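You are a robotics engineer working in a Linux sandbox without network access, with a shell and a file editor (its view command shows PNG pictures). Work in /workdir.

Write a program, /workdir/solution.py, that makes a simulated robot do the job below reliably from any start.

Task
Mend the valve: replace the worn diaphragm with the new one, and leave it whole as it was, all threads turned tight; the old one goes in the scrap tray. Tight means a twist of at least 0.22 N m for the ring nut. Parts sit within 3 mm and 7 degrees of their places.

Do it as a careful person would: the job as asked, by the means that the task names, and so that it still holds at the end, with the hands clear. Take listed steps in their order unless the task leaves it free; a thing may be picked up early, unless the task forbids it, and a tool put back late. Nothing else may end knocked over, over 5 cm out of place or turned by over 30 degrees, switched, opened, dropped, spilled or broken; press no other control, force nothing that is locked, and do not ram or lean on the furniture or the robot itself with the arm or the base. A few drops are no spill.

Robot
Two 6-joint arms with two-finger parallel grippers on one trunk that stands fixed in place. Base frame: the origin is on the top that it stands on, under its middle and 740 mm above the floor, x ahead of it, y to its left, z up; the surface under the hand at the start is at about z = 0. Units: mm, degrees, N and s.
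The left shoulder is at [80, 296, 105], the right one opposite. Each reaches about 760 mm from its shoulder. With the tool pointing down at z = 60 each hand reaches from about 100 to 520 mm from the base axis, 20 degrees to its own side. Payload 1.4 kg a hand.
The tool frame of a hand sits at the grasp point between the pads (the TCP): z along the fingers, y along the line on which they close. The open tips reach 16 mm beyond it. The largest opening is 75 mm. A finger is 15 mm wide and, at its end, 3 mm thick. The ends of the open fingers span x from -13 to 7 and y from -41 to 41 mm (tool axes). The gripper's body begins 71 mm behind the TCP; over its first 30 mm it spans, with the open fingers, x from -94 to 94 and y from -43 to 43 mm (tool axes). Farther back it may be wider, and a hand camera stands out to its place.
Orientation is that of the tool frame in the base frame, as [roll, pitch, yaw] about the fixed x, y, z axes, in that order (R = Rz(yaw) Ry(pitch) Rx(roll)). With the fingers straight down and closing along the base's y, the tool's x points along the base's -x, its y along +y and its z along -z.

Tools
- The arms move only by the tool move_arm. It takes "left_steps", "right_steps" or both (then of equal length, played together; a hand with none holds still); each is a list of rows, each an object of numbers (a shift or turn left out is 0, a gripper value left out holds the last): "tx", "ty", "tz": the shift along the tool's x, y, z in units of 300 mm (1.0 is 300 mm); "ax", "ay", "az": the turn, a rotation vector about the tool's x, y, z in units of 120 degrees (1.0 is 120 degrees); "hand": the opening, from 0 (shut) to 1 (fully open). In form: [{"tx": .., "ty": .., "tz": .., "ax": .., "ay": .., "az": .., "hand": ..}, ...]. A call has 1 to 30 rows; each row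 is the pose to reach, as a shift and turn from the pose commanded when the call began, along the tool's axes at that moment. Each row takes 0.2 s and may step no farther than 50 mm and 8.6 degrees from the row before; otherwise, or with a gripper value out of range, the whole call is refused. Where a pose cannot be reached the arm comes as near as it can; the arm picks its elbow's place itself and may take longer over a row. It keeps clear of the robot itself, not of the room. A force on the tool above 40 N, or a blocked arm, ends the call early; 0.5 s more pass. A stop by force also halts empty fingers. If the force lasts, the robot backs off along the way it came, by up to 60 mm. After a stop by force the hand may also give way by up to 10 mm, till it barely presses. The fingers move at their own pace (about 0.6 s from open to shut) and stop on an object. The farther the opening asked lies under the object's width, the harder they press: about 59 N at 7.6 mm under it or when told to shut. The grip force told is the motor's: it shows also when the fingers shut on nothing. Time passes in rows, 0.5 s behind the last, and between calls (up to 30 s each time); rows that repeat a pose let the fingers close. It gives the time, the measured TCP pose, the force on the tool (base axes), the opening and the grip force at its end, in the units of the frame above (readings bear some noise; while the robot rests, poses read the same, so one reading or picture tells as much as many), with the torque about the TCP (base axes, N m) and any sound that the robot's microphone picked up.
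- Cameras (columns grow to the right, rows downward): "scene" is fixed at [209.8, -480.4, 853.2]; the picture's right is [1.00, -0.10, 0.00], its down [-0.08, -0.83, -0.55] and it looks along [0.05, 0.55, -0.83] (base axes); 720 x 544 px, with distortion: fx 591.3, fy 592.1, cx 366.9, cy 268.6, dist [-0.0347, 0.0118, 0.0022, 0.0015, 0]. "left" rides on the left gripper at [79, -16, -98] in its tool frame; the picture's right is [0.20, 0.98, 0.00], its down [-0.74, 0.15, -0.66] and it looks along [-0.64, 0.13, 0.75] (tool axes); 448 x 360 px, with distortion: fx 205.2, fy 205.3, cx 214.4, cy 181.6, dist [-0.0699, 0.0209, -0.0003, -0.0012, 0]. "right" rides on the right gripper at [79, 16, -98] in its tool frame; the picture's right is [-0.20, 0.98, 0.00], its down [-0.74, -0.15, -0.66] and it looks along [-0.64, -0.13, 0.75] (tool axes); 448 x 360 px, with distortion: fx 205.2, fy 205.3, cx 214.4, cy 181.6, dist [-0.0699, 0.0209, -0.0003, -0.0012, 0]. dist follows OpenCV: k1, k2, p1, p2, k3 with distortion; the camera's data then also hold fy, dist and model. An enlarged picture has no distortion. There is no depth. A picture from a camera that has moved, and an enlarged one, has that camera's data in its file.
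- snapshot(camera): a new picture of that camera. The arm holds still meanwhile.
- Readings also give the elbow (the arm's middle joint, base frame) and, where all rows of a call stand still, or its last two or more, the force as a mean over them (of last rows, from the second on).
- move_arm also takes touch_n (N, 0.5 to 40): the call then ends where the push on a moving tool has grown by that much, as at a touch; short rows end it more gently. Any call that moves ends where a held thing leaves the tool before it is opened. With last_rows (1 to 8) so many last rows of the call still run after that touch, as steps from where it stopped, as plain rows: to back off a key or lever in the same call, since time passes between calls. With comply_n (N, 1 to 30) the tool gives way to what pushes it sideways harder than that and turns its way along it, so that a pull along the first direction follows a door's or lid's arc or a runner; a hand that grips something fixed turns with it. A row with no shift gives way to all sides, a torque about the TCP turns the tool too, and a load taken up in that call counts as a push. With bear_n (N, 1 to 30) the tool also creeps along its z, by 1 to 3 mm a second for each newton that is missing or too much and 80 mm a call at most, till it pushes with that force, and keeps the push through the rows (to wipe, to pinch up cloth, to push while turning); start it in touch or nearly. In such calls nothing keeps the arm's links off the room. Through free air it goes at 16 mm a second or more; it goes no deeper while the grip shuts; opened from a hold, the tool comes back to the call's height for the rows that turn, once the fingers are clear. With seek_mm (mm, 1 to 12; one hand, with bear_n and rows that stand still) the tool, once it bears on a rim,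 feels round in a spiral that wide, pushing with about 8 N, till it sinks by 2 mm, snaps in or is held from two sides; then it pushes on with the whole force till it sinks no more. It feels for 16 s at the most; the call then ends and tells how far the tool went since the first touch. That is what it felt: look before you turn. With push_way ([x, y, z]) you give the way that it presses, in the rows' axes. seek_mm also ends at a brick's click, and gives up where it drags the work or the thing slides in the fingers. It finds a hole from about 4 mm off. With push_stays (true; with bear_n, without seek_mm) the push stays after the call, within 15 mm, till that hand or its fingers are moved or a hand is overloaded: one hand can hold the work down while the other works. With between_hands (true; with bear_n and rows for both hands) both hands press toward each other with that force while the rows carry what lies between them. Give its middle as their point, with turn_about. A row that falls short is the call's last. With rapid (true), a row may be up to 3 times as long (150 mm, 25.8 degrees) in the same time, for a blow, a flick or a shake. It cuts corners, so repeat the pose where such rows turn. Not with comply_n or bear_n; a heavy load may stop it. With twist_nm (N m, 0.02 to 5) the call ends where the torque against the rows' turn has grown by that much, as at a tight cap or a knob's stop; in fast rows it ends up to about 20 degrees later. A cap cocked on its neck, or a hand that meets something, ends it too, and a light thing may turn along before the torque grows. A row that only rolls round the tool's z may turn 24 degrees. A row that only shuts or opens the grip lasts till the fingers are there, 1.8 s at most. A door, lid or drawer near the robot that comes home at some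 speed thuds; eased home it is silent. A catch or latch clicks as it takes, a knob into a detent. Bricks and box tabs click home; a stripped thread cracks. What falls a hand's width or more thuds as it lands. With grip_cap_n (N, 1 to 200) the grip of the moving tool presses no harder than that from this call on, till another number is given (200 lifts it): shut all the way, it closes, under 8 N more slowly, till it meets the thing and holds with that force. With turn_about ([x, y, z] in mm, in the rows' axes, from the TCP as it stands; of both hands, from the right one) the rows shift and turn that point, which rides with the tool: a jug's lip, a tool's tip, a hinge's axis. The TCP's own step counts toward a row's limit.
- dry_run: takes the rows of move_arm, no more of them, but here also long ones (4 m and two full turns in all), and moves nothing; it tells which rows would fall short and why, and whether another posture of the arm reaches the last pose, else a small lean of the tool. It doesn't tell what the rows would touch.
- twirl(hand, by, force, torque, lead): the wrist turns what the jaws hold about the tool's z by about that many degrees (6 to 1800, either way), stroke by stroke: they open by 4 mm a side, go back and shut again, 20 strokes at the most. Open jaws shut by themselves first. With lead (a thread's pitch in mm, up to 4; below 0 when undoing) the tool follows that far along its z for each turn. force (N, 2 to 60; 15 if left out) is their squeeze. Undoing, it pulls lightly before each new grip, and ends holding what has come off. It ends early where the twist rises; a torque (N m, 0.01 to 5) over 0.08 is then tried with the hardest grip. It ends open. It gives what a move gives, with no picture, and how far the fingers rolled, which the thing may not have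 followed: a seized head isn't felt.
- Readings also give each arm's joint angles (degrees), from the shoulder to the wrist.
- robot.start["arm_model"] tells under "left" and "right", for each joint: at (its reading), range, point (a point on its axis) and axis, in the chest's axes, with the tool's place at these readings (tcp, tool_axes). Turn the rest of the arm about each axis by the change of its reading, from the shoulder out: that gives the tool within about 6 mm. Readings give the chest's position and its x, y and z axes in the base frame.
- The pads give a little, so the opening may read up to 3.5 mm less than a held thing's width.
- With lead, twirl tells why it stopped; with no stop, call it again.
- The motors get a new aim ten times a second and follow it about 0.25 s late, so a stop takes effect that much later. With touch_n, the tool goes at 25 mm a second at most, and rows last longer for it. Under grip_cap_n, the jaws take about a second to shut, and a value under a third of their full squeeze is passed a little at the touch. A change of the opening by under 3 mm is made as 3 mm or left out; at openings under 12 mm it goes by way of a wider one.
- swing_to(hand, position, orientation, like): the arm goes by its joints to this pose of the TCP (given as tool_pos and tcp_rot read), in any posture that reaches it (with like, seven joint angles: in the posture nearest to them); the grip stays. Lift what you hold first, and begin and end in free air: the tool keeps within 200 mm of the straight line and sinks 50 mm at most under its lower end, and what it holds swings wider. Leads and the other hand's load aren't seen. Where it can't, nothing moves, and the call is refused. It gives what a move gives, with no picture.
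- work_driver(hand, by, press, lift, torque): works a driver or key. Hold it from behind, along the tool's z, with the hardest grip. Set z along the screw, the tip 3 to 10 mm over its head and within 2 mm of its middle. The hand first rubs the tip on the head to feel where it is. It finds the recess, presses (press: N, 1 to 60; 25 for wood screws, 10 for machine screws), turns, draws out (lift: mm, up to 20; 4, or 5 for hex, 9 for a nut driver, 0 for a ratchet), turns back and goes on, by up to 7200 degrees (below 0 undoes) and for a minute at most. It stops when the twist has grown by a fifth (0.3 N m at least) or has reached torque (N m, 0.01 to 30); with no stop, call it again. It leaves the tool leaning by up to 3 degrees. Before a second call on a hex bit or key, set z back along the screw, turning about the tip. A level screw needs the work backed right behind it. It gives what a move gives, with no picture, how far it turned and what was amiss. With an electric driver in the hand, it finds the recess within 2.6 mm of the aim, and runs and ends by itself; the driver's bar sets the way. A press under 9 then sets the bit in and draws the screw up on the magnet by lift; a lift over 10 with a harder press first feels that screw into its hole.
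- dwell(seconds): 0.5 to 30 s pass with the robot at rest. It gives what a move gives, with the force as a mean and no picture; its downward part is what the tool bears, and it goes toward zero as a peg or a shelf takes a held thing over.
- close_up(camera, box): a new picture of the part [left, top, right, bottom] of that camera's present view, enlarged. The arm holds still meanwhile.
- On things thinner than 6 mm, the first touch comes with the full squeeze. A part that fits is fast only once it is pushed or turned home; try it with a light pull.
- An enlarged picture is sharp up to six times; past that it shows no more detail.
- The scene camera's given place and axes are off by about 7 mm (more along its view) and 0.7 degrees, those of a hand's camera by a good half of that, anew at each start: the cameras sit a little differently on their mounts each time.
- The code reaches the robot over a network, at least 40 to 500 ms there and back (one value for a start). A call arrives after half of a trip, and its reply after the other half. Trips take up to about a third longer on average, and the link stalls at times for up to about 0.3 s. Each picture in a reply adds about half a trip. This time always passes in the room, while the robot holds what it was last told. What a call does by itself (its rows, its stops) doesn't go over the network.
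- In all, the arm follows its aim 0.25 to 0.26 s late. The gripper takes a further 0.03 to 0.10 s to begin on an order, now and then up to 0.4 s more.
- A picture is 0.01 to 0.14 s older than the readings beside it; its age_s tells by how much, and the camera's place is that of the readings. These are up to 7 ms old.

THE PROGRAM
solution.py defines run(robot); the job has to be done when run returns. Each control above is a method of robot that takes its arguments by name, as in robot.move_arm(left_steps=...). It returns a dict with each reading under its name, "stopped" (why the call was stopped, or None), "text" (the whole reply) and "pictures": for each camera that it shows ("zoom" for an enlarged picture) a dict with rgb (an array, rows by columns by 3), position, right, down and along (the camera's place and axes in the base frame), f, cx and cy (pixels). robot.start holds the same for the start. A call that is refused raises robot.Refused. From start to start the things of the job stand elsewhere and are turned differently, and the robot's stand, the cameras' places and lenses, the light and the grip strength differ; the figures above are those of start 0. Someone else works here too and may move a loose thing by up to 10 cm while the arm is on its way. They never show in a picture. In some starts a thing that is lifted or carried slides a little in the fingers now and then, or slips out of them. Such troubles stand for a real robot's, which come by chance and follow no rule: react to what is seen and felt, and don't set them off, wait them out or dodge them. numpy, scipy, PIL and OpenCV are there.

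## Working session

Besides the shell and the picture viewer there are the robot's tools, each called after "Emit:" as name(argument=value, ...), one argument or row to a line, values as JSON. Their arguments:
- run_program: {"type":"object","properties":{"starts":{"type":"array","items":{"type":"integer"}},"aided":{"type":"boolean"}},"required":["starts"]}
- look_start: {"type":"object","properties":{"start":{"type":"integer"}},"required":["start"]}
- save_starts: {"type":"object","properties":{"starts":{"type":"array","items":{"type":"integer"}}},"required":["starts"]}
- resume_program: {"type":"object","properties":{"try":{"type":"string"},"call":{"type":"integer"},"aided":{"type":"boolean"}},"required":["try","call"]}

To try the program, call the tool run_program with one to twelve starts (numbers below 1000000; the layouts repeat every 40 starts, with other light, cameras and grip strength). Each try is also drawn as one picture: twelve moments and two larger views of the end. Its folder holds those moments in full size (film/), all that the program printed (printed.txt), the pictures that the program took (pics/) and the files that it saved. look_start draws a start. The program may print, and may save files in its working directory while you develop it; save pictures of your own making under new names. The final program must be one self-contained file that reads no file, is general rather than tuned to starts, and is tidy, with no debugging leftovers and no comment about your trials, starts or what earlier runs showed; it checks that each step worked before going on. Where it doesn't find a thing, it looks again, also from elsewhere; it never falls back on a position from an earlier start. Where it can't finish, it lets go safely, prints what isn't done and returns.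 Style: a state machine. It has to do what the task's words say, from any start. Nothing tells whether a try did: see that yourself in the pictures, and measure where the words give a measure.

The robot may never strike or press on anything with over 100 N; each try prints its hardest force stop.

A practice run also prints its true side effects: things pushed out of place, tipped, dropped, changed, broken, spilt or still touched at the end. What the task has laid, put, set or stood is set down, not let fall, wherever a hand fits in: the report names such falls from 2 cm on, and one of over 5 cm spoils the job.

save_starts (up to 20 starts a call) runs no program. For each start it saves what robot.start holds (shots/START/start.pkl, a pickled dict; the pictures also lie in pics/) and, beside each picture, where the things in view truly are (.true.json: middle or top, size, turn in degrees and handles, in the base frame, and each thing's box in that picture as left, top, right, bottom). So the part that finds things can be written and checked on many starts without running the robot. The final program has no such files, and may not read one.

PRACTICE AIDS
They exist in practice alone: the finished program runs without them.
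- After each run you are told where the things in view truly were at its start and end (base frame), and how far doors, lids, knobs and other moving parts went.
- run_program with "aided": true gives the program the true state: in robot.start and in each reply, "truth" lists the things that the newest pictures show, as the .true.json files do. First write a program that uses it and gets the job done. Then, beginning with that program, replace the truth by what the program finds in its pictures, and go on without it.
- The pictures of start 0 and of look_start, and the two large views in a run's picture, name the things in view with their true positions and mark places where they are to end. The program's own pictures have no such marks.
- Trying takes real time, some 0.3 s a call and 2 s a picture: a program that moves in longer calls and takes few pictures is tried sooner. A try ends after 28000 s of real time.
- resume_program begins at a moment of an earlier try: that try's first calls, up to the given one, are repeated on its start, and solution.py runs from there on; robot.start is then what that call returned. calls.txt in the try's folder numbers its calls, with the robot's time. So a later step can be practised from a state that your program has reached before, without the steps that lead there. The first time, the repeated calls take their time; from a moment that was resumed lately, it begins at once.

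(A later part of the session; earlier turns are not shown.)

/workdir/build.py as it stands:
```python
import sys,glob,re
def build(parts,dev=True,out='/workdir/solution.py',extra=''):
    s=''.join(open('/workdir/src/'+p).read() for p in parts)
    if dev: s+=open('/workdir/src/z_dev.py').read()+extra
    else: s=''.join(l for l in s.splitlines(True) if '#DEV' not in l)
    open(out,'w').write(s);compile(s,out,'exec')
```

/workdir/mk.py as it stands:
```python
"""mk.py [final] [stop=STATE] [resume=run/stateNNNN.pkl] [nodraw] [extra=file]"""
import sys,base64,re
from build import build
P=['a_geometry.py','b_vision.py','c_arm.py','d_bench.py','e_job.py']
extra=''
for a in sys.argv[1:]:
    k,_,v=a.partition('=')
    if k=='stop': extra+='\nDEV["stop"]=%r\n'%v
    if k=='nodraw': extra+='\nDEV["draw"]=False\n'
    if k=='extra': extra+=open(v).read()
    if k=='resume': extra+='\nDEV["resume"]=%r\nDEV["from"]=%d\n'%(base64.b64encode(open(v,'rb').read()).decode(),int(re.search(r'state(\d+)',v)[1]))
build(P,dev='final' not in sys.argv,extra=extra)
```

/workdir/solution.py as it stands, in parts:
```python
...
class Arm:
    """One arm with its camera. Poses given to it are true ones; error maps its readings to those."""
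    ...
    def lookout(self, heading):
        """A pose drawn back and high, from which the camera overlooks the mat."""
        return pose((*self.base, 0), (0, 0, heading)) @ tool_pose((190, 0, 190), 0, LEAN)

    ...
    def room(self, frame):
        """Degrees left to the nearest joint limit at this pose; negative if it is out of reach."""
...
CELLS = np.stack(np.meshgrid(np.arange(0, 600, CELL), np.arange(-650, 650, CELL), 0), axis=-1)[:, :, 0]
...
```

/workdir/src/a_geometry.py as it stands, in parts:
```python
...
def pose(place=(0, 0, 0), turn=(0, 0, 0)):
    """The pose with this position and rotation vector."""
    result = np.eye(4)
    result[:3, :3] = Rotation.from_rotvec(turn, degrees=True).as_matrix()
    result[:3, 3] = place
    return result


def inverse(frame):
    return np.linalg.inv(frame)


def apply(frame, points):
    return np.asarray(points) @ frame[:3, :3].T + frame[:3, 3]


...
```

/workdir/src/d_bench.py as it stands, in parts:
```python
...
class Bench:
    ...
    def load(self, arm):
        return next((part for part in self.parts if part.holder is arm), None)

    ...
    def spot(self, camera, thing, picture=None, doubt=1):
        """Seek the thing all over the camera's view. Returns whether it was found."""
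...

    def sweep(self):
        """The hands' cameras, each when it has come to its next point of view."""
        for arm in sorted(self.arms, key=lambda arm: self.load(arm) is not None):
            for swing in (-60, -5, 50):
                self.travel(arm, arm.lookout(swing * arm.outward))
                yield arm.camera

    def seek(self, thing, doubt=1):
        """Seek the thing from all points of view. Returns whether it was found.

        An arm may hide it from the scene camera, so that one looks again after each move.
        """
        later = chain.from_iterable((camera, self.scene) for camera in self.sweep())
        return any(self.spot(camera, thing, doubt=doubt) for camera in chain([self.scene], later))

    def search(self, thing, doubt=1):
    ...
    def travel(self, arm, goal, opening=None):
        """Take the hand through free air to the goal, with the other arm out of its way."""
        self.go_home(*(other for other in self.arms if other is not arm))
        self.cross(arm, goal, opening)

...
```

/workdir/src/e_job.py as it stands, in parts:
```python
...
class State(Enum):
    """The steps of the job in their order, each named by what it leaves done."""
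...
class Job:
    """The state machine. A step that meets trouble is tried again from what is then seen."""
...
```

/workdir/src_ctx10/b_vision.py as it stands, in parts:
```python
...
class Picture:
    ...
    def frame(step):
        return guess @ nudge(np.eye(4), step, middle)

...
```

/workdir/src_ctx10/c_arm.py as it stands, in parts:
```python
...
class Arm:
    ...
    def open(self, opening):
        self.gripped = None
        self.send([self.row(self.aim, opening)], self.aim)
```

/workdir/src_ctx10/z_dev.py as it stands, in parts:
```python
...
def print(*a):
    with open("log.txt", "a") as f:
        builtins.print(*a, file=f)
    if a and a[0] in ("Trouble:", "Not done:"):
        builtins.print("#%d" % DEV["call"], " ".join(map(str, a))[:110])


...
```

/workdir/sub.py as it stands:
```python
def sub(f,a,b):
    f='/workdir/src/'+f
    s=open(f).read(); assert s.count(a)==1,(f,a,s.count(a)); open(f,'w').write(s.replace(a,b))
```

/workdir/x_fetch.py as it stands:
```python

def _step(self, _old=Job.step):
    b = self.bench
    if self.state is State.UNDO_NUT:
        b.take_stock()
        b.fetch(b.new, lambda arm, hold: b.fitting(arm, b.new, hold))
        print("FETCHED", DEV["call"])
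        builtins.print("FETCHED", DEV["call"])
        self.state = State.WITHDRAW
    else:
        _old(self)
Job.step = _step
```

```bash
cd /workdir && sed -n '1,/Trouble/p' runs/088_start861/log.txt | cut -c1-170 | tail -75; ls runs/088_start861/pics | grep scene | head -12
```

```text
     fit 61 spot  n 136 inl 0.10 x [-3.26  3.32 -0.41  0.01  0.01 -0.  ] sd [7.13 1.98 3.52 1.49 1.5  0.01]
     spot left new diaphragm [702. 320.  -0.] -> (array([698.6, 323.4,  -0.4]), 0.0, 0) score 0.19
     fit 62 spot  n 118 inl 0.13 x [ 1.61  4.93  0.44 -0.01  0.    0.  ] sd [8.99 1.19 3.14 1.49 1.5  0.01]
     spot left new diaphragm [821. 339.  -0.] -> (array([822.8, 344. ,   0.4]), 0.0, 0) score 0.20
#41 [64] l go<cross<travel n10 : at [182.  445.  189.7] lag [ 0.   0.7  0.3 -0.1 -0.  -0. ] F [-0.1, 0.0, -2.6] M [0.01, -0.05, 0.01] w 74.9 g 0.0  
     fit 63 spot  n 186 inl 0.13 x [-6.69 -1.31  0.27 -0.03  0.04  0.  ] sd [1.73 2.54 3.64 1.48 1.43 0.01]
     spot left new diaphragm [-21. 561.  -0.] -> (array([-27.3, 559.3,   0.3]), 0.1, 0) score 0.22
     fit 64 spot  n 229 inl 0.12 x [-10.84  -1.    -0.48   0.05   0.19   0.  ] sd [3.26 0.51 7.84 2.4  2.87 0.01]
     spot scene new diaphragm [  56. -369.    0.] -> (array([  45.4, -370. ,   -0.5]), 0.2, 0) score 0.18
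     fit 65 spot  n 210 inl 0.06 x [-7.21  7.48  0.23 -0.03 -0.09  0.  ] sd [3.58 6.41 7.76 3.   2.93 0.01]
     spot scene new diaphragm [ 60. 577.   0.] -> (array([ 52.7, 584.1,   0.2]), 0.1, 0) score 0.16
     fit 66 spot  n 209 inl 0.12 x [ 9.19 -5.39 -0.05  0.   -0.12  0.  ] sd [3.27 4.18 7.79 2.75 2.72 0.01]
     spot scene new diaphragm [ 38. 238.   0.] -> (array([ 47.2, 232.6,  -0.1]), 0.1, 0) score 0.19
#48 [72] r go<cross<travel n24 : at [ 153.8 -135.5  188.7] lag [ 1.1  0.2  1.3 -0.1 -0.  -0.1] F [0.4, 1.2, 0.8] M [-0.08, 0.03, 0.01] w 74.9 g 0.1  
     fit 67 spot  n 169 inl 0.15 x [12.89  4.49  0.58 -0.19  0.04  0.  ] sd [ 0.8  11.26  7.28  2.96  2.89  0.01]
     spot right new diaphragm [ 52. 209.  -0.] -> (array([ 64.7, 213.7,   0.6]), 0.2, 0) score 0.23
     fit 68 spot  n 72 inl 0.14 x [-5.65 -4.39 -0.28 -0.11 -0.05  0.  ] sd [4.88 2.04 7.85 2.79 2.96 0.01]
     spot right new diaphragm [ 240. -141.   -0.] -> (array([ 234.2, -145.2,   -0.3]), 0.1, 0) score 0.19
     spot right new diaphragm [189. -71.  -0.] -> (array([189.1, -71.2,  -0. ]), 0.0, 0) score 0.00
     fit 69 spot  n 230 inl 0.13 x [ 11.12 -14.21   0.36   0.67   0.05   0.  ] sd [3.19 0.52 7.68 2.47 2.81 0.01]
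     spot scene new diaphragm [  34. -356.    0.] -> (array([  45. , -370.4,    0.4]), 0.7, 0) score 0.20
     fit 70 spot  n 210 inl 0.06 x [-3.26  8.57  0.42 -0.03 -0.11  0.  ] sd [3.6  6.41 7.76 3.   2.93 0.01]
     spot scene new diaphragm [ 59. 575.   0.] -> (array([ 55.4, 583.9,   0.4]), 0.1, 0) score 0.15
     fit 71 spot  n 209 inl 0.11 x [ 8.25 -1.87  0.15  0.   -0.07  0.  ] sd [3.28 4.2  7.83 2.88 2.8  0.01]
     spot scene new diaphragm [ 39. 235.   0.] -> (array([ 47.2, 233. ,   0.2]), 0.1, 0) score 0.18
#57 [78] r go<cross<travel n9 : at [ 247.6 -281.7  187.7] lag [ 1.6 -1.5  2.3  0.2 -0.3  0.2] F [0.8, 1.5, 0.5] M [-0.01, 0.03, 0.03] w 74.9 g 0.0  
     fit 72 spot  n 49 inl 0.18 x [-5.89 11.16  0.42  0.05  0.04 -0.  ] sd [2.84 4.84 7.74 2.98 2.96 0.01]
     spot right new diaphragm [ 237. -142.   -0.] -> (array([ 230.9, -131.3,    0.4]), 0.1, 0) score 0.21
     fit 73 spot  n 138 inl 0.11 x [18.86 10.96  2.61 -0.09  0.17  0.  ] sd [14.34  2.95  7.01  2.95  2.99  0.01]
     spot right new diaphragm [ 683. -358.   -0.] -> (array([ 701.4, -347.3,    2.6]), 0.2, 0) score 0.23
     fit 74 spot  n 210 inl 0.06 x [-5.15  9.34  0.41 -0.03 -0.09  0.  ] sd [3.57 6.41 7.76 3.   2.93 0.01]
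     spot scene new diaphragm [ 57. 575.   0.] -> (array([ 52.2, 583.9,   0.4]), 0.1, 0) score 0.15
     fit 75 spot  n 209 inl 0.11 x [ 8.8  -2.71  0.09  0.06 -0.09 -0.  ] sd [3.26 4.16 7.76 2.7  2.56 0.01]
     spot scene new diaphragm [ 38. 235.   0.] -> (array([ 46.9, 232.5,   0.1]), 0.1, 0) score 0.18
     fit 76 spot  n 211 inl 0.13 x [ 2.94 16.44  0.75 -0.39 -0.44 -0.  ] sd [3.   5.   7.09 1.   1.25 0.01]
     spot scene new diaphragm [ 45. 381.   0.] -> (array([ 47.8, 397.3,   0.7]), 0.6, 0) score 0.21
#65 [83] r go<cross<travel n10 : at [ 179.2 -444.3  188.3] lag [ 2.8 -1.   1.7 -0.  -0.1  0.2] F [-0.7, 2.3, -2.9] M [0.0, 0.02, -0.06] w 74.9 g 0.0  
     fit 77 spot  n 229 inl 0.09 x [-10.69  -2.51  -0.17   0.6    0.06  -0.  ] sd [3.25 0.51 7.82 2.23 2.95 0.01]
     spot scene new diaphragm [  56. -367.    0.] -> (array([  45.1, -369.9,   -0.2]), 0.6, 0) score 0.18
     fit 78 spot  n 210 inl 0.06 x [ 1.17 10.57  0.67 -0.04 -0.1   0.  ] sd [3.61 6.41 7.76 3.   2.93 0.01]
     spot scene new diaphragm [ 55. 573.   0.] -> (array([ 55.9, 583.7,   0.7]), 0.1, 0) score 0.16
     fit 79 spot  n 209 inl 0.11 x [ 8.55 -0.42  0.09  0.09 -0.19 -0.  ] sd [3.26 4.16 7.76 2.74 2.53 0.01]
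     spot scene new diaphragm [ 38. 233.   0.] -> (array([ 46.9, 232.5,   0.1]), 0.2, 0) score 0.16
#71 [91] l go<cross<travel n24 : at [153.6 138.  188.9] lag [ 1.3 -2.3  1.1 -0.2 -0.4 -0. ] F [0.5, 2.0, -1.7] M [0.03, 0.05, -0.02] w 74.9 g 0.1  
     fit 80 spot  n 179 inl 0.13 x [-4.36 -5.86  1.12 -0.03  0.26 -0.  ] sd [ 1.41 11.04  6.97  2.46  2.25  0.01]
     spot left new diaphragm [  61. -203.   -0.] -> (array([  56.1, -208.7,    1.1]), 0.3, 0) score 0.21
     fit 81 spot  n 191 inl 0.12 x [ 4.92 10.27  1.01  0.02  0.18 -0.  ] sd [15.6   2.41  6.83  2.88  2.99  0.01]
     spot left new diaphragm [704. 248.  -0.] -> (array([708.9, 258.1,   1. ]), 0.2, 0) score 0.19
     fit 82 spot  n 117 inl 0.14 x [ -1.73 -16.24   1.85  -0.06  -0.5    0.  ] sd [3.89 7.55 6.21 2.69 1.23 0.01]
     spot left new diaphragm [242. -37.  -0.] -> (array([240.1, -53. ,   1.8]), 0.5, 0) score 0.20
     fit 83 spot  n 229 inl 0.08 x [-9.97 -3.85 -0.31  0.19  0.1  -0.  ] sd [3.23 0.48 7.76 2.61 2.89 0.01]
     spot scene new diaphragm [  55. -366.    0.] -> (array([  45.1, -370.2,   -0.3]), 0.2, 0) score 0.15
     spot scene new diaphragm [260. 256.   0.] -> (array([259.6, 255.6,   0. ]), 0.0, 0) score 0.00
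     fit 84 spot  n 212 inl 0.06 x [-11.34   7.57   0.11  -0.02  -0.08   0.  ] sd [3.54 6.41 7.76 3.   2.93 0.01]
     spot scene new diaphragm [ 58. 577.   0.] -> (array([ 47.1, 584.2,   0.1]), 0.1, 0) score 0.17
#80 [96] l go<cross<travel n9 : at [250.8 282.9 189. ] lag [-1.6  0.7  1.  -0.1 -0.2 -0.1] F [0.9, -0.8, -1.0] M [0.0, -0.01, 0.06] w 74.9 g 0.0  
     fit 85 spot  n 149 inl 0.10 x [-12.33   9.72   0.43  -0.05  -0.09   0.  ] sd [3.48 7.94 7.67 3.   2.93 0.01]
     spot left new diaphragm [268. 560.   0.] -> (array([255.5, 569.4,   0.4]), 0.1, 0) score 0.17
     fit 86 spot  n 144 inl 0.10 x [ 1.73  2.51  0.22 -0.03  0.09 -0.  ] sd [14.15  4.37  6.98  2.93  2.99  0.01]
     spot left new diaphragm [697. 133.  -0.] -> (array([698.3, 135.4,   0.2]), 0.1, 0) score 0.17
     fit 87 spot  n 120 inl 0.00 x [0. 0. 0. 0. 0. 0.] sd [30.   30.    8.    3.    3.    0.01]
     spot left new diaphragm [817. 263.  -0.] -> (array([817.3, 263.3,  -0. ]), 0.0, 0) score 0.12
     spot scene new diaphragm [ 340. -529.    0.] -> (array([ 339.9, -528.6,    0. ]), 0.0, 0) score 0.00
     spot scene new diaphragm [ 288. -470.    0.] -> (array([ 287.8, -469.7,    0. ]), 0.0, 0) score 0.00
     spot scene new diaphragm [425. 415.   0.] -> (array([425.2, 415.1,   0. ]), 0.0, 0) score 0.00
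#89 [102] l go<cross<travel n10 : at [182.1 446.  190. ] lag [-0.1 -0.3 -0.  -0.2 -0.  -0. ] F [0.4, -2.3, -1.9] M [0.04, -0.06, 0.09] w 74.9 g 0.1  
     fit 88 spot  n 190 inl 0.07 x [-9.5  -1.31  0.44 -0.06  0.    0.  ] sd [4.74 5.38 7.77 3.   2.96 0.01]
     spot left new diaphragm [-21. 560.  -0.] -> (array([-30. , 559.1,   0.4]), 0.1, 0) score 0.16
     fit 89 spot  n 229 inl 0.14 x [-10.55  -2.72  -0.43   0.17   0.05  -0.  ] sd [3.26 0.42 7.84 2.14 2.92 0.01]
     spot scene new diaphragm [  56. -367.    0.] -> (array([  45.4, -369.9,   -0.4]), 0.2, 0) score 0.20
     fit 90 spot  n 210 inl 0.06 x [-3.49  8.06  0.38 -0.03 -0.11  0.  ] sd [3.6  6.41 7.76 3.   2.93 0.01]
     spot scene new diaphragm [ 58. 576.   0.] -> (array([ 54.2, 584. ,   0.4]), 0.1, 0) score 0.17
     fit 91 spot  n 209 inl 0.15 x [ 9.46 -3.17 -0.    0.1  -0.17  0.  ] sd [3.27 4.18 7.79 2.7  2.74 0.01]
     spot scene new diaphragm [ 38. 236.   0.] -> (array([ 47.2, 232.6,  -0. ]), 0.2, 0) score 0.20
Trouble: the new diaphragm is not found
000_scene.json
000_scene.png
006_scene.json
006_scene.png
051_scene.json
051_scene.png
061_scene.json
061_scene.png
069_scene.json
069_scene.png
075_scene.json
075_scene.png
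```

```bash
cd /workdir && python3 - <<'E'
import cv2,json,numpy as np,glob
fs=sorted(glob.glob('runs/088_start861/pics/*_scene.png'))[:9]
out=[]
for f in fs:
    im=cv2.imread(f); j=json.load(open(f[:-4]+'.json'))
    R=np.array([j['right'],j['down'],j['along']]); p=R@(np.array([147,-239,13.])-j['position'])
    u,v=int(j['f']*p[0]/p[2]+j['cx']),int(j['f']*p[1]/p[2]+j['cy'])
    cv2.circle(im,(u,v),26,(0,0,255),1)
    out.append(cv2.resize(im[v-100:v+100,u-100:u+100],None,fx=1.8,fy=1.8))
cv2.imwrite('view/s861.jpg',np.vstack([np.hstack(out[i:i+3]) for i in (0,3,6)]))
print(fs,j['position'])
E
```

```text
['runs/088_start861/pics/000_scene.png', 'runs/088_start861/pics/006_scene.png', 'runs/088_start861/pics/051_scene.png', 'runs/088_start861/pics/061_scene.png', 'runs/088_start861/pics/069_scene.png', 'runs/088_start861/pics/075_scene.png', 'runs/088_start861/pics/085_scene.png', 'runs/088_start861/pics/095_scene.png', 'runs/088_start861/pics/102_scene.png'] [-473.5, -431.0, 1210.1]
```

View /workdir/view/s861.jpg

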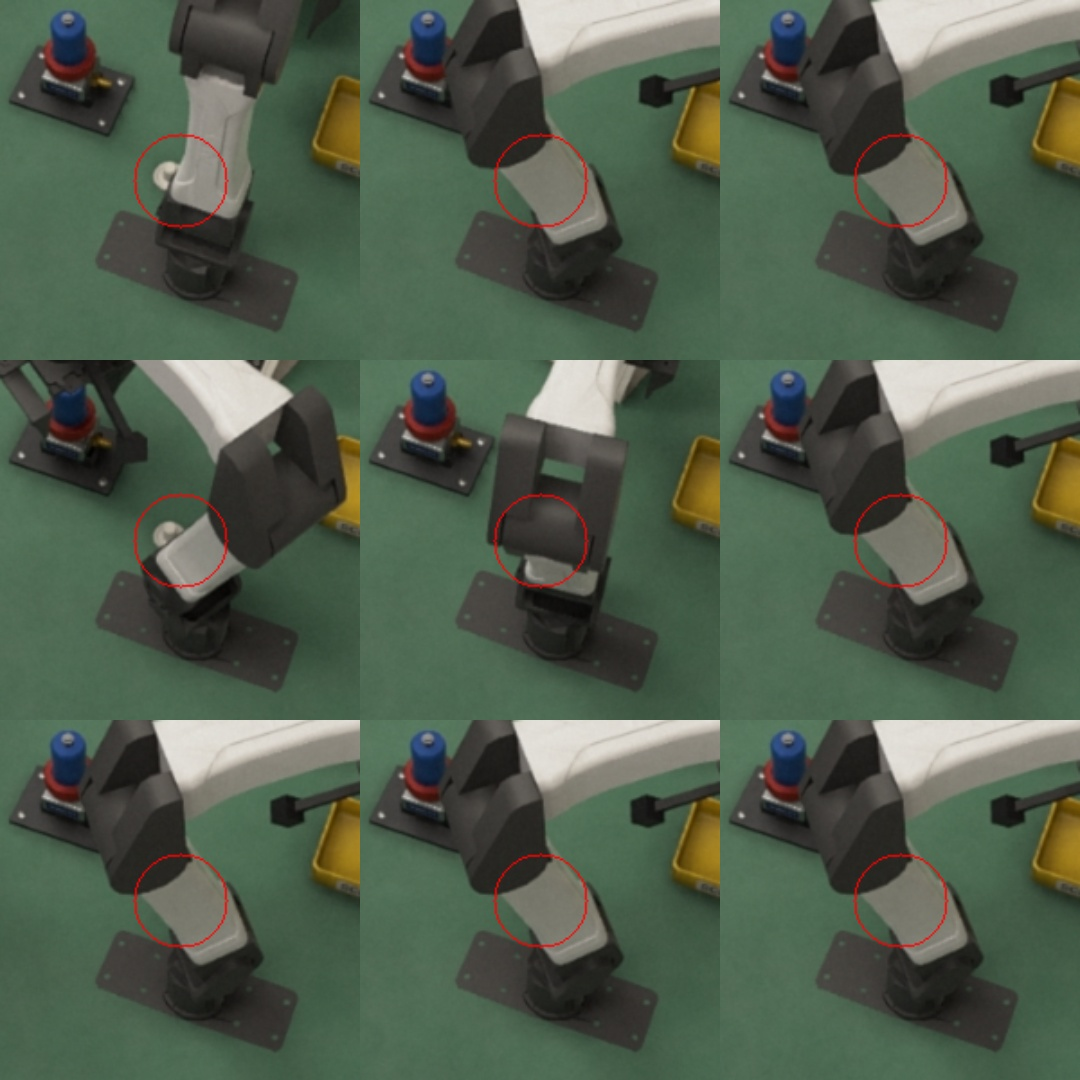

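```bash
cd /workdir && python3 - <<'E'
import cv2,json,numpy as np,glob
fs=sorted(glob.glob('runs/088_start861/pics/0[0-4]*_left.png')+glob.glob('runs/088_start861/pics/0[0-4]*_right.png'))
out=[]
for f in fs:
    im=cv2.imread(f); j=json.load(open(f[:-4]+'.json'))
    R=np.array([j['right'],j['down'],j['along']]); p=R@(np.array([147,-239,13.])-j['position'])
    u,v=int(j['f']*p[0]/p[2]+j['cx']),int(j['f']*p[1]/p[2]+j['cy'])
    print(f,u,v,p.round(),np.round(j['position']))
    cv2.circle(im,(u,v),26,(0,0,255),1)
    cv2.putText(im,f[-14:],(5,15),0,0.5,(0,255,255))
    out.append(im)
out=out[2:]
while len(out)%3: out.append(out[0]*0)
cv2.imwrite('view/s861.jpg',np.vstack([np.hstack(out[i:i+3]) for i in range(0,len(out),3)]))
E
```

```text
runs/088_start861/pics/000_left.png 5348 3896 [-472. -342.  -19.] [319. 280. 218.]
runs/088_start861/pics/000_right.png 256 -210 [  22. -202.  106.] [ 229. -279.  224.]
runs/088_start861/pics/012_left.png 104 180 [-246.   -3.  461.] [ 92. 216. 265.]
runs/088_start861/pics/015_left.png 143 190 [-171.   22.  493.] [ 79. 213. 265.]
runs/088_start861/pics/022_right.png 128 -77 [ -64. -194.  154.] [  98. -215.  263.]
runs/088_start861/pics/025_right.png 112 -80 [ -75. -194.  152.] [  89. -212.  263.]
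runs/088_start861/pics/031_right.png 246 -121 [  22. -208.  141.] [ 146. -273.  263.]
runs/088_start861/pics/035_right.png 399 -602 [  61. -260.   68.] [ 127. -354.  263.]
runs/088_start861/pics/038_left.png 108 183 [-240.    4.  466.] [ 92. 216. 266.]
runs/088_start861/pics/043_left.png -635 -284 [-492. -270.  119.] [149. 275. 266.]
runs/088_start861/pics/049_left.png 437 595 [-282. -525. -260.] [129. 359. 266.]
```

View /workdir/view/s861.jpg

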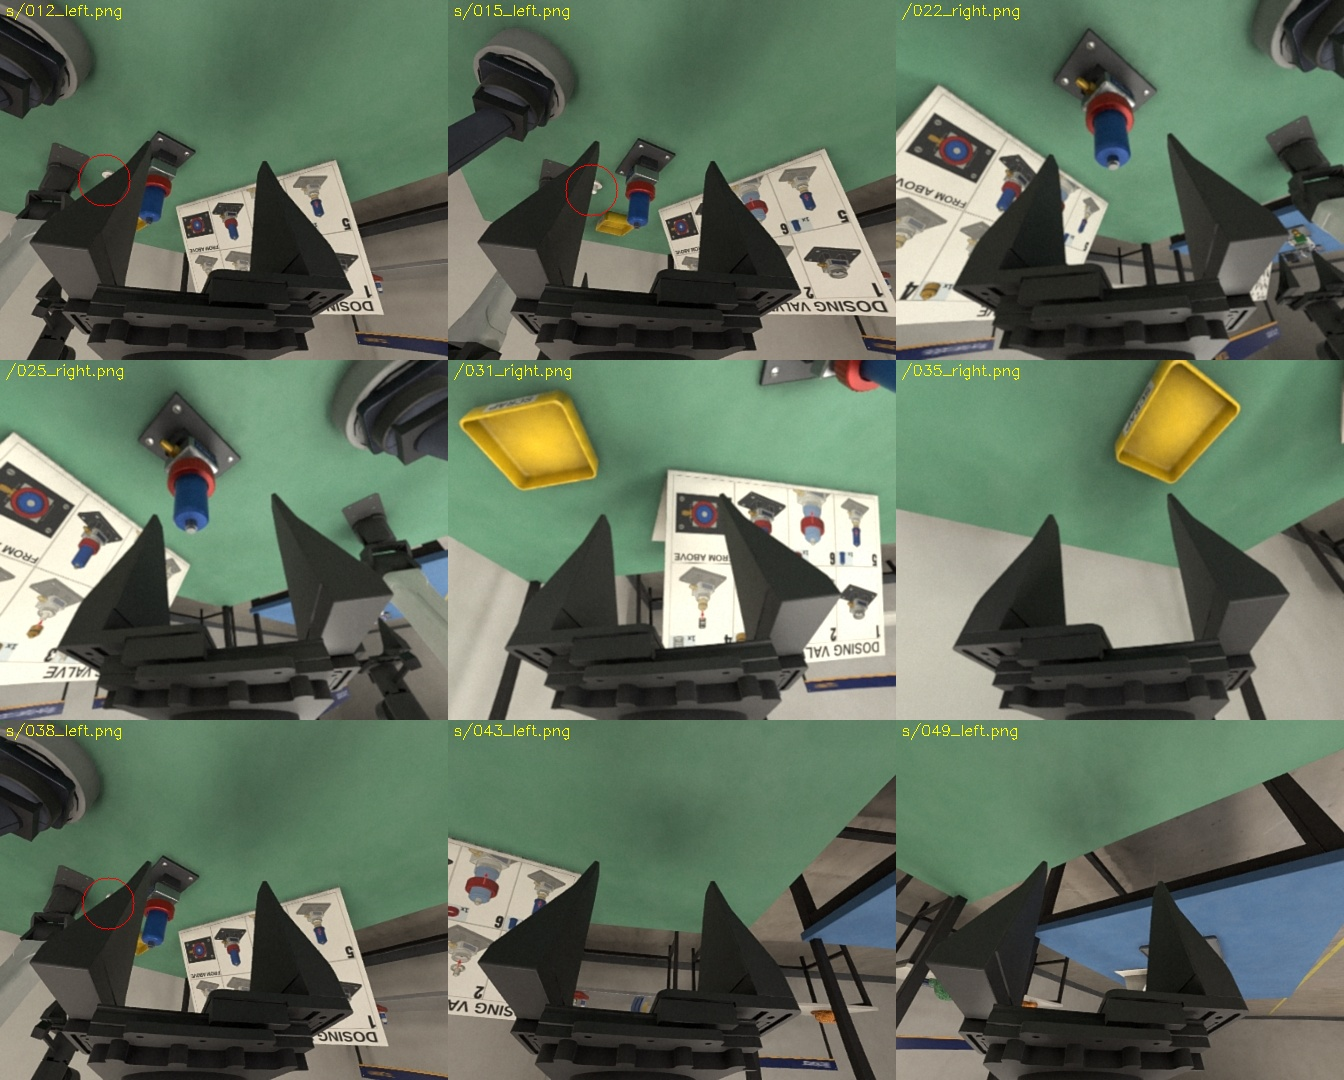

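```bash
cd /workdir && grep -n "def tool_pose" -A6 src/a_geometry.py; grep -n "TRUNK" src/a_geometry.py; python3 mk.py final >/dev/null; cat > cover.py <<'E'
import pickle,glob,numpy as np,cv2,itertools
import solution as S
class R: pass
r=R(); r.start=pickle.load(open(sorted(glob.glob('shots/*/start.pkl'))[0],'rb'))
arms=[S.Arm(r,'left'),S.Arm(r,'right')]
masks={}
for a,f in zip(arms,('043_left','035_right')):
    im=cv2.imread('runs/088_start861/pics/%s.png'%f); 
    m=np.zeros(im.shape[:2],np.uint8)
    poly={'left':[(150,138),(30,240),(75,360),(350,360),(352,280),(262,160),(258,270),(125,275)],'right':[(160,152),(58,285),(90,360),(365,360),(388,225),(273,132),(295,275),(165,265)]}[a.side]
    cv2.fillPoly(m,[np.array(poly)],1); masks[a.side]=cv2.dilate(m,np.ones((15,15)))>0
cells=S.CELLS.reshape(-1,3).astype(float)+(0,0,10)
rad=np.min([np.linalg.norm(cells[:,:2]-a.base,axis=1) for a in arms],axis=0)
want=(rad>92)&(rad<430)&(np.linalg.norm(cells[:,:2],axis=1)>110)&(cells[:,0]>70)&(abs(cells[:,1])<600)
def seen(a,swing,roll):
    T=a.lookout(swing*a.outward)@S.pose(turn=(0,0,roll*a.outward))
    p=S.apply(S.inverse(T@a.mount),cells); L=a.eye.lens
    u=(p[:,:2]/np.maximum(p[:,2:],1)*L['f']+(L['cx'],L['cy']))
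    ok=(p[:,2]>20)&(u>12).all(1)&(u<(436,348)).all(1)&(np.linalg.norm(p,axis=1)<520)
    ui=np.clip(u,0,(447,359)).astype(int)
    return (ok&~masks[a.side][ui[:,1],ui[:,0]]).astype(int), a.room(T)
def count(views): return sum(seen(a,*v)[0] for a in arms for v in views)
base=count([(-60,0),(-5,0),(50,0)])
print('first round unseen',(want&(base==0)).sum(),'of',want.sum())
cand={v:count([v]) for v in itertools.product((-60,-45,-30,-15,0,15,30,45),(-80,80))}
res=[]
for k in (2,3):
  res=[]
  for c in itertools.combinations(cand,k):
    n=base+sum(cand[v] for v in c); res.append((4*(want&(n==0)).sum()+(want&(n==1)).sum(),(want&(n==0)).sum(),(want&(n==1)).sum(),c))
  for x in sorted(res)[:5]: print(x)
best=sorted(res)[0][3]
print([round(seen(arms[1],*v)[1]) for v in best])
ims=[cv2.resize((np.minimum(n,4)*50+30*want+0).reshape(S.CELLS.shape[:2]).astype(np.uint8)[::-1],None,fx=5,fy=5,interpolation=0) for n in (base,base+sum(cand[v] for v in best))]
cv2.imwrite('view/cover.png',np.hstack(ims))
E
python3 cover.py
```

```text
85:def tool_pose(place, heading, lean=0):
86-    """The tool with its fingers down, leaning by so much toward the heading."""
87-    return pose(place, (0, 0, heading)) @ pose(turn=(0, 180 - lean, 0))
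88-
89-
90-# --------------------------------------------------------------------------------- shapes
91-
182:TRUNK = lathe([(45, 0), (45, 100)], "dark", sides=16)
first round unseen 454 of 4241
(np.int64(340), np.int64(0), np.int64(340), ((-45, -80), (-15, -80)))
(np.int64(359), np.int64(0), np.int64(359), ((-60, -80), (-30, -80)))
(np.int64(376), np.int64(0), np.int64(376), ((-45, -80), (0, -80)))
(np.int64(381), np.int64(0), np.int64(381), ((-45, -80), (-30, -80)))
(np.int64(412), np.int64(0), np.int64(412), ((-60, -80), (-15, -80)))
(np.int64(46), np.int64(0), np.int64(46), ((-60, -80), (-30, -80), (30, -80)))
(np.int64(66), np.int64(0), np.int64(66), ((-60, -80), (-30, -80), (15, -80)))
(np.int64(79), np.int64(0), np.int64(79), ((-60, -80), (-15, -80), (30, -80)))
(np.int64(81), np.int64(0), np.int64(81), ((-60, -80), (-15, -80), (45, -80)))
(np.int64(85), np.int64(0), np.int64(85), ((-30, -80), (-30, 80), (30, -80)))
[7, 7, 7]
```

```bash
cd /workdir && PYTHONPATH=. python3 - <<'E'
from sub import sub
sub('d_bench.py','''        An arm may hide it from the scene camera, so that one looks again after each move.
        """
        later = chain.from_iterable((camera, self.scene) for camera in self.sweep())
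        return any(self.spot(camera, thing, doubt=doubt) for camera in chain([self.scene], later))
''','''        With the wrist rolled aside, a hand's camera also sees the mat by the arm's foot and what the fingers hid.
        """
        cameras = chain([self.scene], self.sweep(), [self.scene], self.sweep(swings=(30, -30, -60), roll=-80))
        return any(self.spot(camera, thing, doubt=doubt) for camera in cameras)
''')
sub('d_bench.py','''    def sweep(self):''','''    def sweep(self, swings=(-60, -5, 50), roll=0):''')
sub('d_bench.py','''            for swing in (-60, -5, 50):
                self.travel(arm, arm.lookout(swing * arm.outward))
''','''            for swing in swings:
                self.travel(arm, arm.lookout(swing * arm.outward) @ pose(turn=(0, 0, roll * arm.outward)))
''')
E
python3 mk.py nodraw extra=x_fetch.py
```

```text
(no output)
```

Emit:
run_program(
  starts=[861],
  aided=true,
)

```text
start 861: the program ran to its end; ended at 120 s after 128 calls; force stops 0; side effects: dv new is still touched; picture: runs/089_start861/film.png
truly, at the start (base frame, mm): new diaphragm middle [147.0, -239.0, 13.0], turned 122.0 degrees; air cylinder middle [210.0, -100.0, 107.0], turned -90.0 degrees; ring nut middle [210.0, -100.0, 72.0], turned -90.0 degrees; scrap tray top [270.0, -430.0, 4.0], turned -90.0 degrees; scrap tray middle [270.0, -430.0, 16.0], turned -90.0 degrees; leaflet middle [499.0, -102.0, 133.0], turned -107.0 degrees
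truly, at the end (base frame, mm): new diaphragm middle [144.0, -240.0, 41.0], turned 122.0 degrees; air cylinder middle [210.0, -100.0, 107.0], turned -90.0 degrees; ring nut middle [210.0, -100.0, 72.0], turned -90.0 degrees; scrap tray top [270.0, -430.0, 4.0], turned -90.0 degrees; scrap tray middle [270.0, -430.0, 16.0], turned -90.0 degrees; leaflet middle [499.0, -102.0, 133.0], turned -107.0 degrees
FETCHED 128
```

```bash
cd /workdir && grep "score 0.[5-9]\|score 1" runs/089_start861/log.txt | cut -c1-150; cat > x_roll.py <<'E'

def _step(self, _old=Job.step):
    b = self.bench
    if self.state is State.UNDO_NUT:
        known = b.new.frame
        out = []
        for camera in b.sweep(swings=(30, -30, -60), roll=-80):
            b.new.frame = None
            out.append((camera.name[0], b.new.frame[:2, 3].round().tolist() if b.spot(camera, b.new, doubt=2) else None))
        b.new.frame = known
        builtins.print(out)
        self.state = State.WITHDRAW
    else:
        _old(self)
Job.step = _step
E
python3 mk.py nodraw extra=x_roll.py
```

```text
     spot scene valve [211. -88.  -0.] -> (array([214.4, -85.9,   1.4]), 0.6, 0) score 0.64
     spot left valve [206. -67.  -0.] -> (array([213. , -88.8,  -5.3]), 2.1, 2) score 0.93
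     spot right valve [ 204. -106.   -0.] -> (array([ 210.1, -100. ,   -0.3]), 0.3, 2) score 0.87
     spot right scrap tray [ 263. -431.    0.] -> (array([ 273.2, -433. ,   -1.3]), 0.7, 91) score 0.93
     spot right new diaphragm [ 147. -235.    0.] -> (array([ 147.5, -238.3,    0.5]), 0.6, 0) score 0.95
```

Emit:
run_program(
  starts=[901,941,895,887,880,883],
  aided=true,
)

```text
start 901: the program ran to its end; ended at 74 s after 58 calls; force stops 0; side effects: none; picture: runs/090_start901/film.png
truly, at the start (base frame, mm): new diaphragm middle [147.0, -239.0, 13.0], turned 122.0 degrees; air cylinder middle [210.0, -100.0, 107.0], turned -90.0 degrees; ring nut middle [210.0, -100.0, 72.0], turned -90.0 degrees; scrap tray top [270.0, -430.0, 4.0], turned -90.0 degrees; scrap tray middle [270.0, -430.0, 16.0], turned -90.0 degrees; leaflet middle [499.0, -102.0, 133.0], turned -107.0 degrees
truly, at the end (base frame, mm): new diaphragm middle [147.0, -239.0, 13.0], turned 122.0 degrees; air cylinder middle [210.0, -100.0, 107.0], turned -90.0 degrees; ring nut middle [210.0, -100.0, 72.0], turned -90.0 degrees; scrap tray top [270.0, -430.0, 4.0], turned -90.0 degrees; scrap tray middle [270.0, -430.0, 16.0], turned -90.0 degrees; leaflet middle [499.0, -102.0, 133.0], turned -107.0 degrees
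[('r', None), ('r', [148.0, -240.0]), ('r', [150.0, -238.0]), ('l', None), ('l', None), ('l', None)]

start 941: the program ran to its end; ended at 91 s after 64 calls; force stops 0; side effects: none; picture: runs/090_start941/film.png
truly, at the start (base frame, mm): new diaphragm middle [147.0, -239.0, 13.0], turned 122.0 degrees; air cylinder middle [210.0, -100.0, 107.0], turned -90.0 degrees; ring nut middle [210.0, -100.0, 72.0], turned -90.0 degrees; scrap tray top [270.0, -430.0, 4.0], turned -90.0 degrees; scrap tray middle [270.0, -430.0, 16.0], turned -90.0 degrees; leaflet middle [499.0, -102.0, 133.0], turned -107.0 degrees
truly, at the end (base frame, mm): new diaphragm middle [147.0, -239.0, 13.0], turned 122.0 degrees; air cylinder middle [210.0, -100.0, 107.0], turned -90.0 degrees; ring nut middle [210.0, -100.0, 72.0], turned -90.0 degrees; scrap tray top [270.0, -430.0, 4.0], turned -90.0 degrees; scrap tray middle [270.0, -430.0, 16.0], turned -90.0 degrees; leaflet middle [499.0, -102.0, 133.0], turned -107.0 degrees
[('r', None), ('r', [146.0, -241.0]), ('r', [149.0, -239.0]), ('l', None), ('l', None), ('l', None)]

start 895: the program ran to its end; ended at 76 s after 58 calls; force stops 0; side effects: none; picture: runs/090_start895/film.png
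truly, at the start (base frame, mm): new diaphragm middle [214.0, -334.0, 13.0], turned 165.0 degrees; air cylinder middle [260.0, -200.0, 107.0], turned -90.0 degrees; ring nut middle [260.0, -200.0, 72.0], turned -90.0 degrees; scrap tray top [347.0, -311.0, 4.0], turned 116.0 degrees; scrap tray middle [347.0, -311.0, 16.0], turned 116.0 degrees; leaflet middle [537.0, -104.0, 133.0], turned -90.0 degrees
truly, at the end (base frame, mm): new diaphragm middle [214.0, -334.0, 13.0], turned 165.0 degrees; air cylinder middle [260.0, -200.0, 107.0], turned -90.0 degrees; ring nut middle [260.0, -200.0, 72.0], turned -90.0 degrees; scrap tray top [347.0, -311.0, 4.0], turned 116.0 degrees; scrap tray middle [347.0, -311.0, 16.0], turned 116.0 degrees
[('r', [212.0, -345.0]), ('r', [210.0, -330.0]), ('r', [204.0, -326.0]), ('l', None), ('l', None), ('l', None)]

start 887: the program ran to its end; ended at 85 s after 52 calls; force stops 0; side effects: none; picture: runs/090_start887/film.png
truly, at the start (base frame, mm): new diaphragm middle [97.0, 130.0, 13.0], turned 10.0 degrees; air cylinder middle [310.0, 200.0, 107.0], turned -90.0 degrees; ring nut middle [310.0, 200.0, 72.0], turned -90.0 degrees; scrap tray top [370.0, -130.0, 4.0], turned -90.0 degrees; scrap tray middle [370.0, -130.0, 16.0], turned -90.0 degrees; leaflet middle [610.0, 89.0, 133.0], turned -95.0 degrees
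truly, at the end (base frame, mm): new diaphragm middle [97.0, 130.0, 13.0], turned 10.0 degrees; air cylinder middle [310.0, 200.0, 107.0], turned -90.0 degrees; ring nut middle [310.0, 200.0, 72.0], turned -90.0 degrees; scrap tray top [370.0, -130.0, 4.0], turned -90.0 degrees; scrap tray middle [370.0, -130.0, 16.0], turned -90.0 degrees
[('l', None), ('l', None), ('l', [100.0, 130.0]), ('r', None), ('r', None), ('r', None)]

start 880: the program ran to its end; ended at 80 s after 48 calls; force stops 0; side effects: none; picture: runs/090_start880/film.png
truly, at the start (base frame, mm): new diaphragm middle [318.0, 217.0, 13.0], turned -49.0 degrees; air cylinder middle [310.0, 100.0, 107.0], turned -90.0 degrees; ring nut middle [310.0, 100.0, 72.0], turned -90.0 degrees; scrap tray top [370.0, -230.0, 4.0], turned -90.0 degrees; scrap tray middle [370.0, -230.0, 16.0], turned -90.0 degrees; leaflet middle [528.0, 212.0, 133.0], turned -71.0 degrees
truly, at the end (base frame, mm): new diaphragm middle [318.0, 217.0, 13.0], turned -49.0 degrees; air cylinder middle [310.0, 100.0, 107.0], turned -90.0 degrees; ring nut middle [310.0, 100.0, 72.0], turned -90.0 degrees; scrap tray top [370.0, -230.0, 4.0], turned -90.0 degrees; scrap tray middle [370.0, -230.0, 16.0], turned -90.0 degrees; leaflet middle [528.0, 212.0, 133.0], turned -71.0 degrees
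[('l', None), ('l', [320.0, 219.0]), ('l', [320.0, 223.0]), ('r', None), ('r', None), ('r', [315.0, 223.0])]

start 883: the program ran to its end; ended at 68 s after 54 calls; force stops 0; side effects: none; picture: runs/090_start883/film.png
truly, at the start (base frame, mm): new diaphragm middle [217.0, -481.0, 13.0], turned -56.0 degrees; air cylinder middle [260.0, -200.0, 107.0], turned -90.0 degrees; ring nut middle [260.0, -200.0, 72.0], turned -90.0 degrees; scrap tray top [303.0, -357.0, 4.0], turned 147.0 degrees; scrap tray middle [303.0, -357.0, 16.0], turned 147.0 degrees; leaflet middle [537.0, -268.0, 133.0], turned -90.0 degrees
truly, at the end (base frame, mm): new diaphragm middle [217.0, -481.0, 13.0], turned -56.0 degrees; air cylinder middle [260.0, -200.0, 107.0], turned -90.0 degrees; ring nut middle [260.0, -200.0, 72.0], turned -90.0 degrees; scrap tray top [303.0, -357.0, 4.0], turned 147.0 degrees; scrap tray middle [303.0, -357.0, 16.0], turned 147.0 degrees; leaflet middle [537.0, -268.0, 133.0], turned -90.0 degrees
[('r', [213.0, -482.0]), ('r', None), ('r', [210.0, -481.0]), ('l', None), ('l', None), ('l', None)]
```

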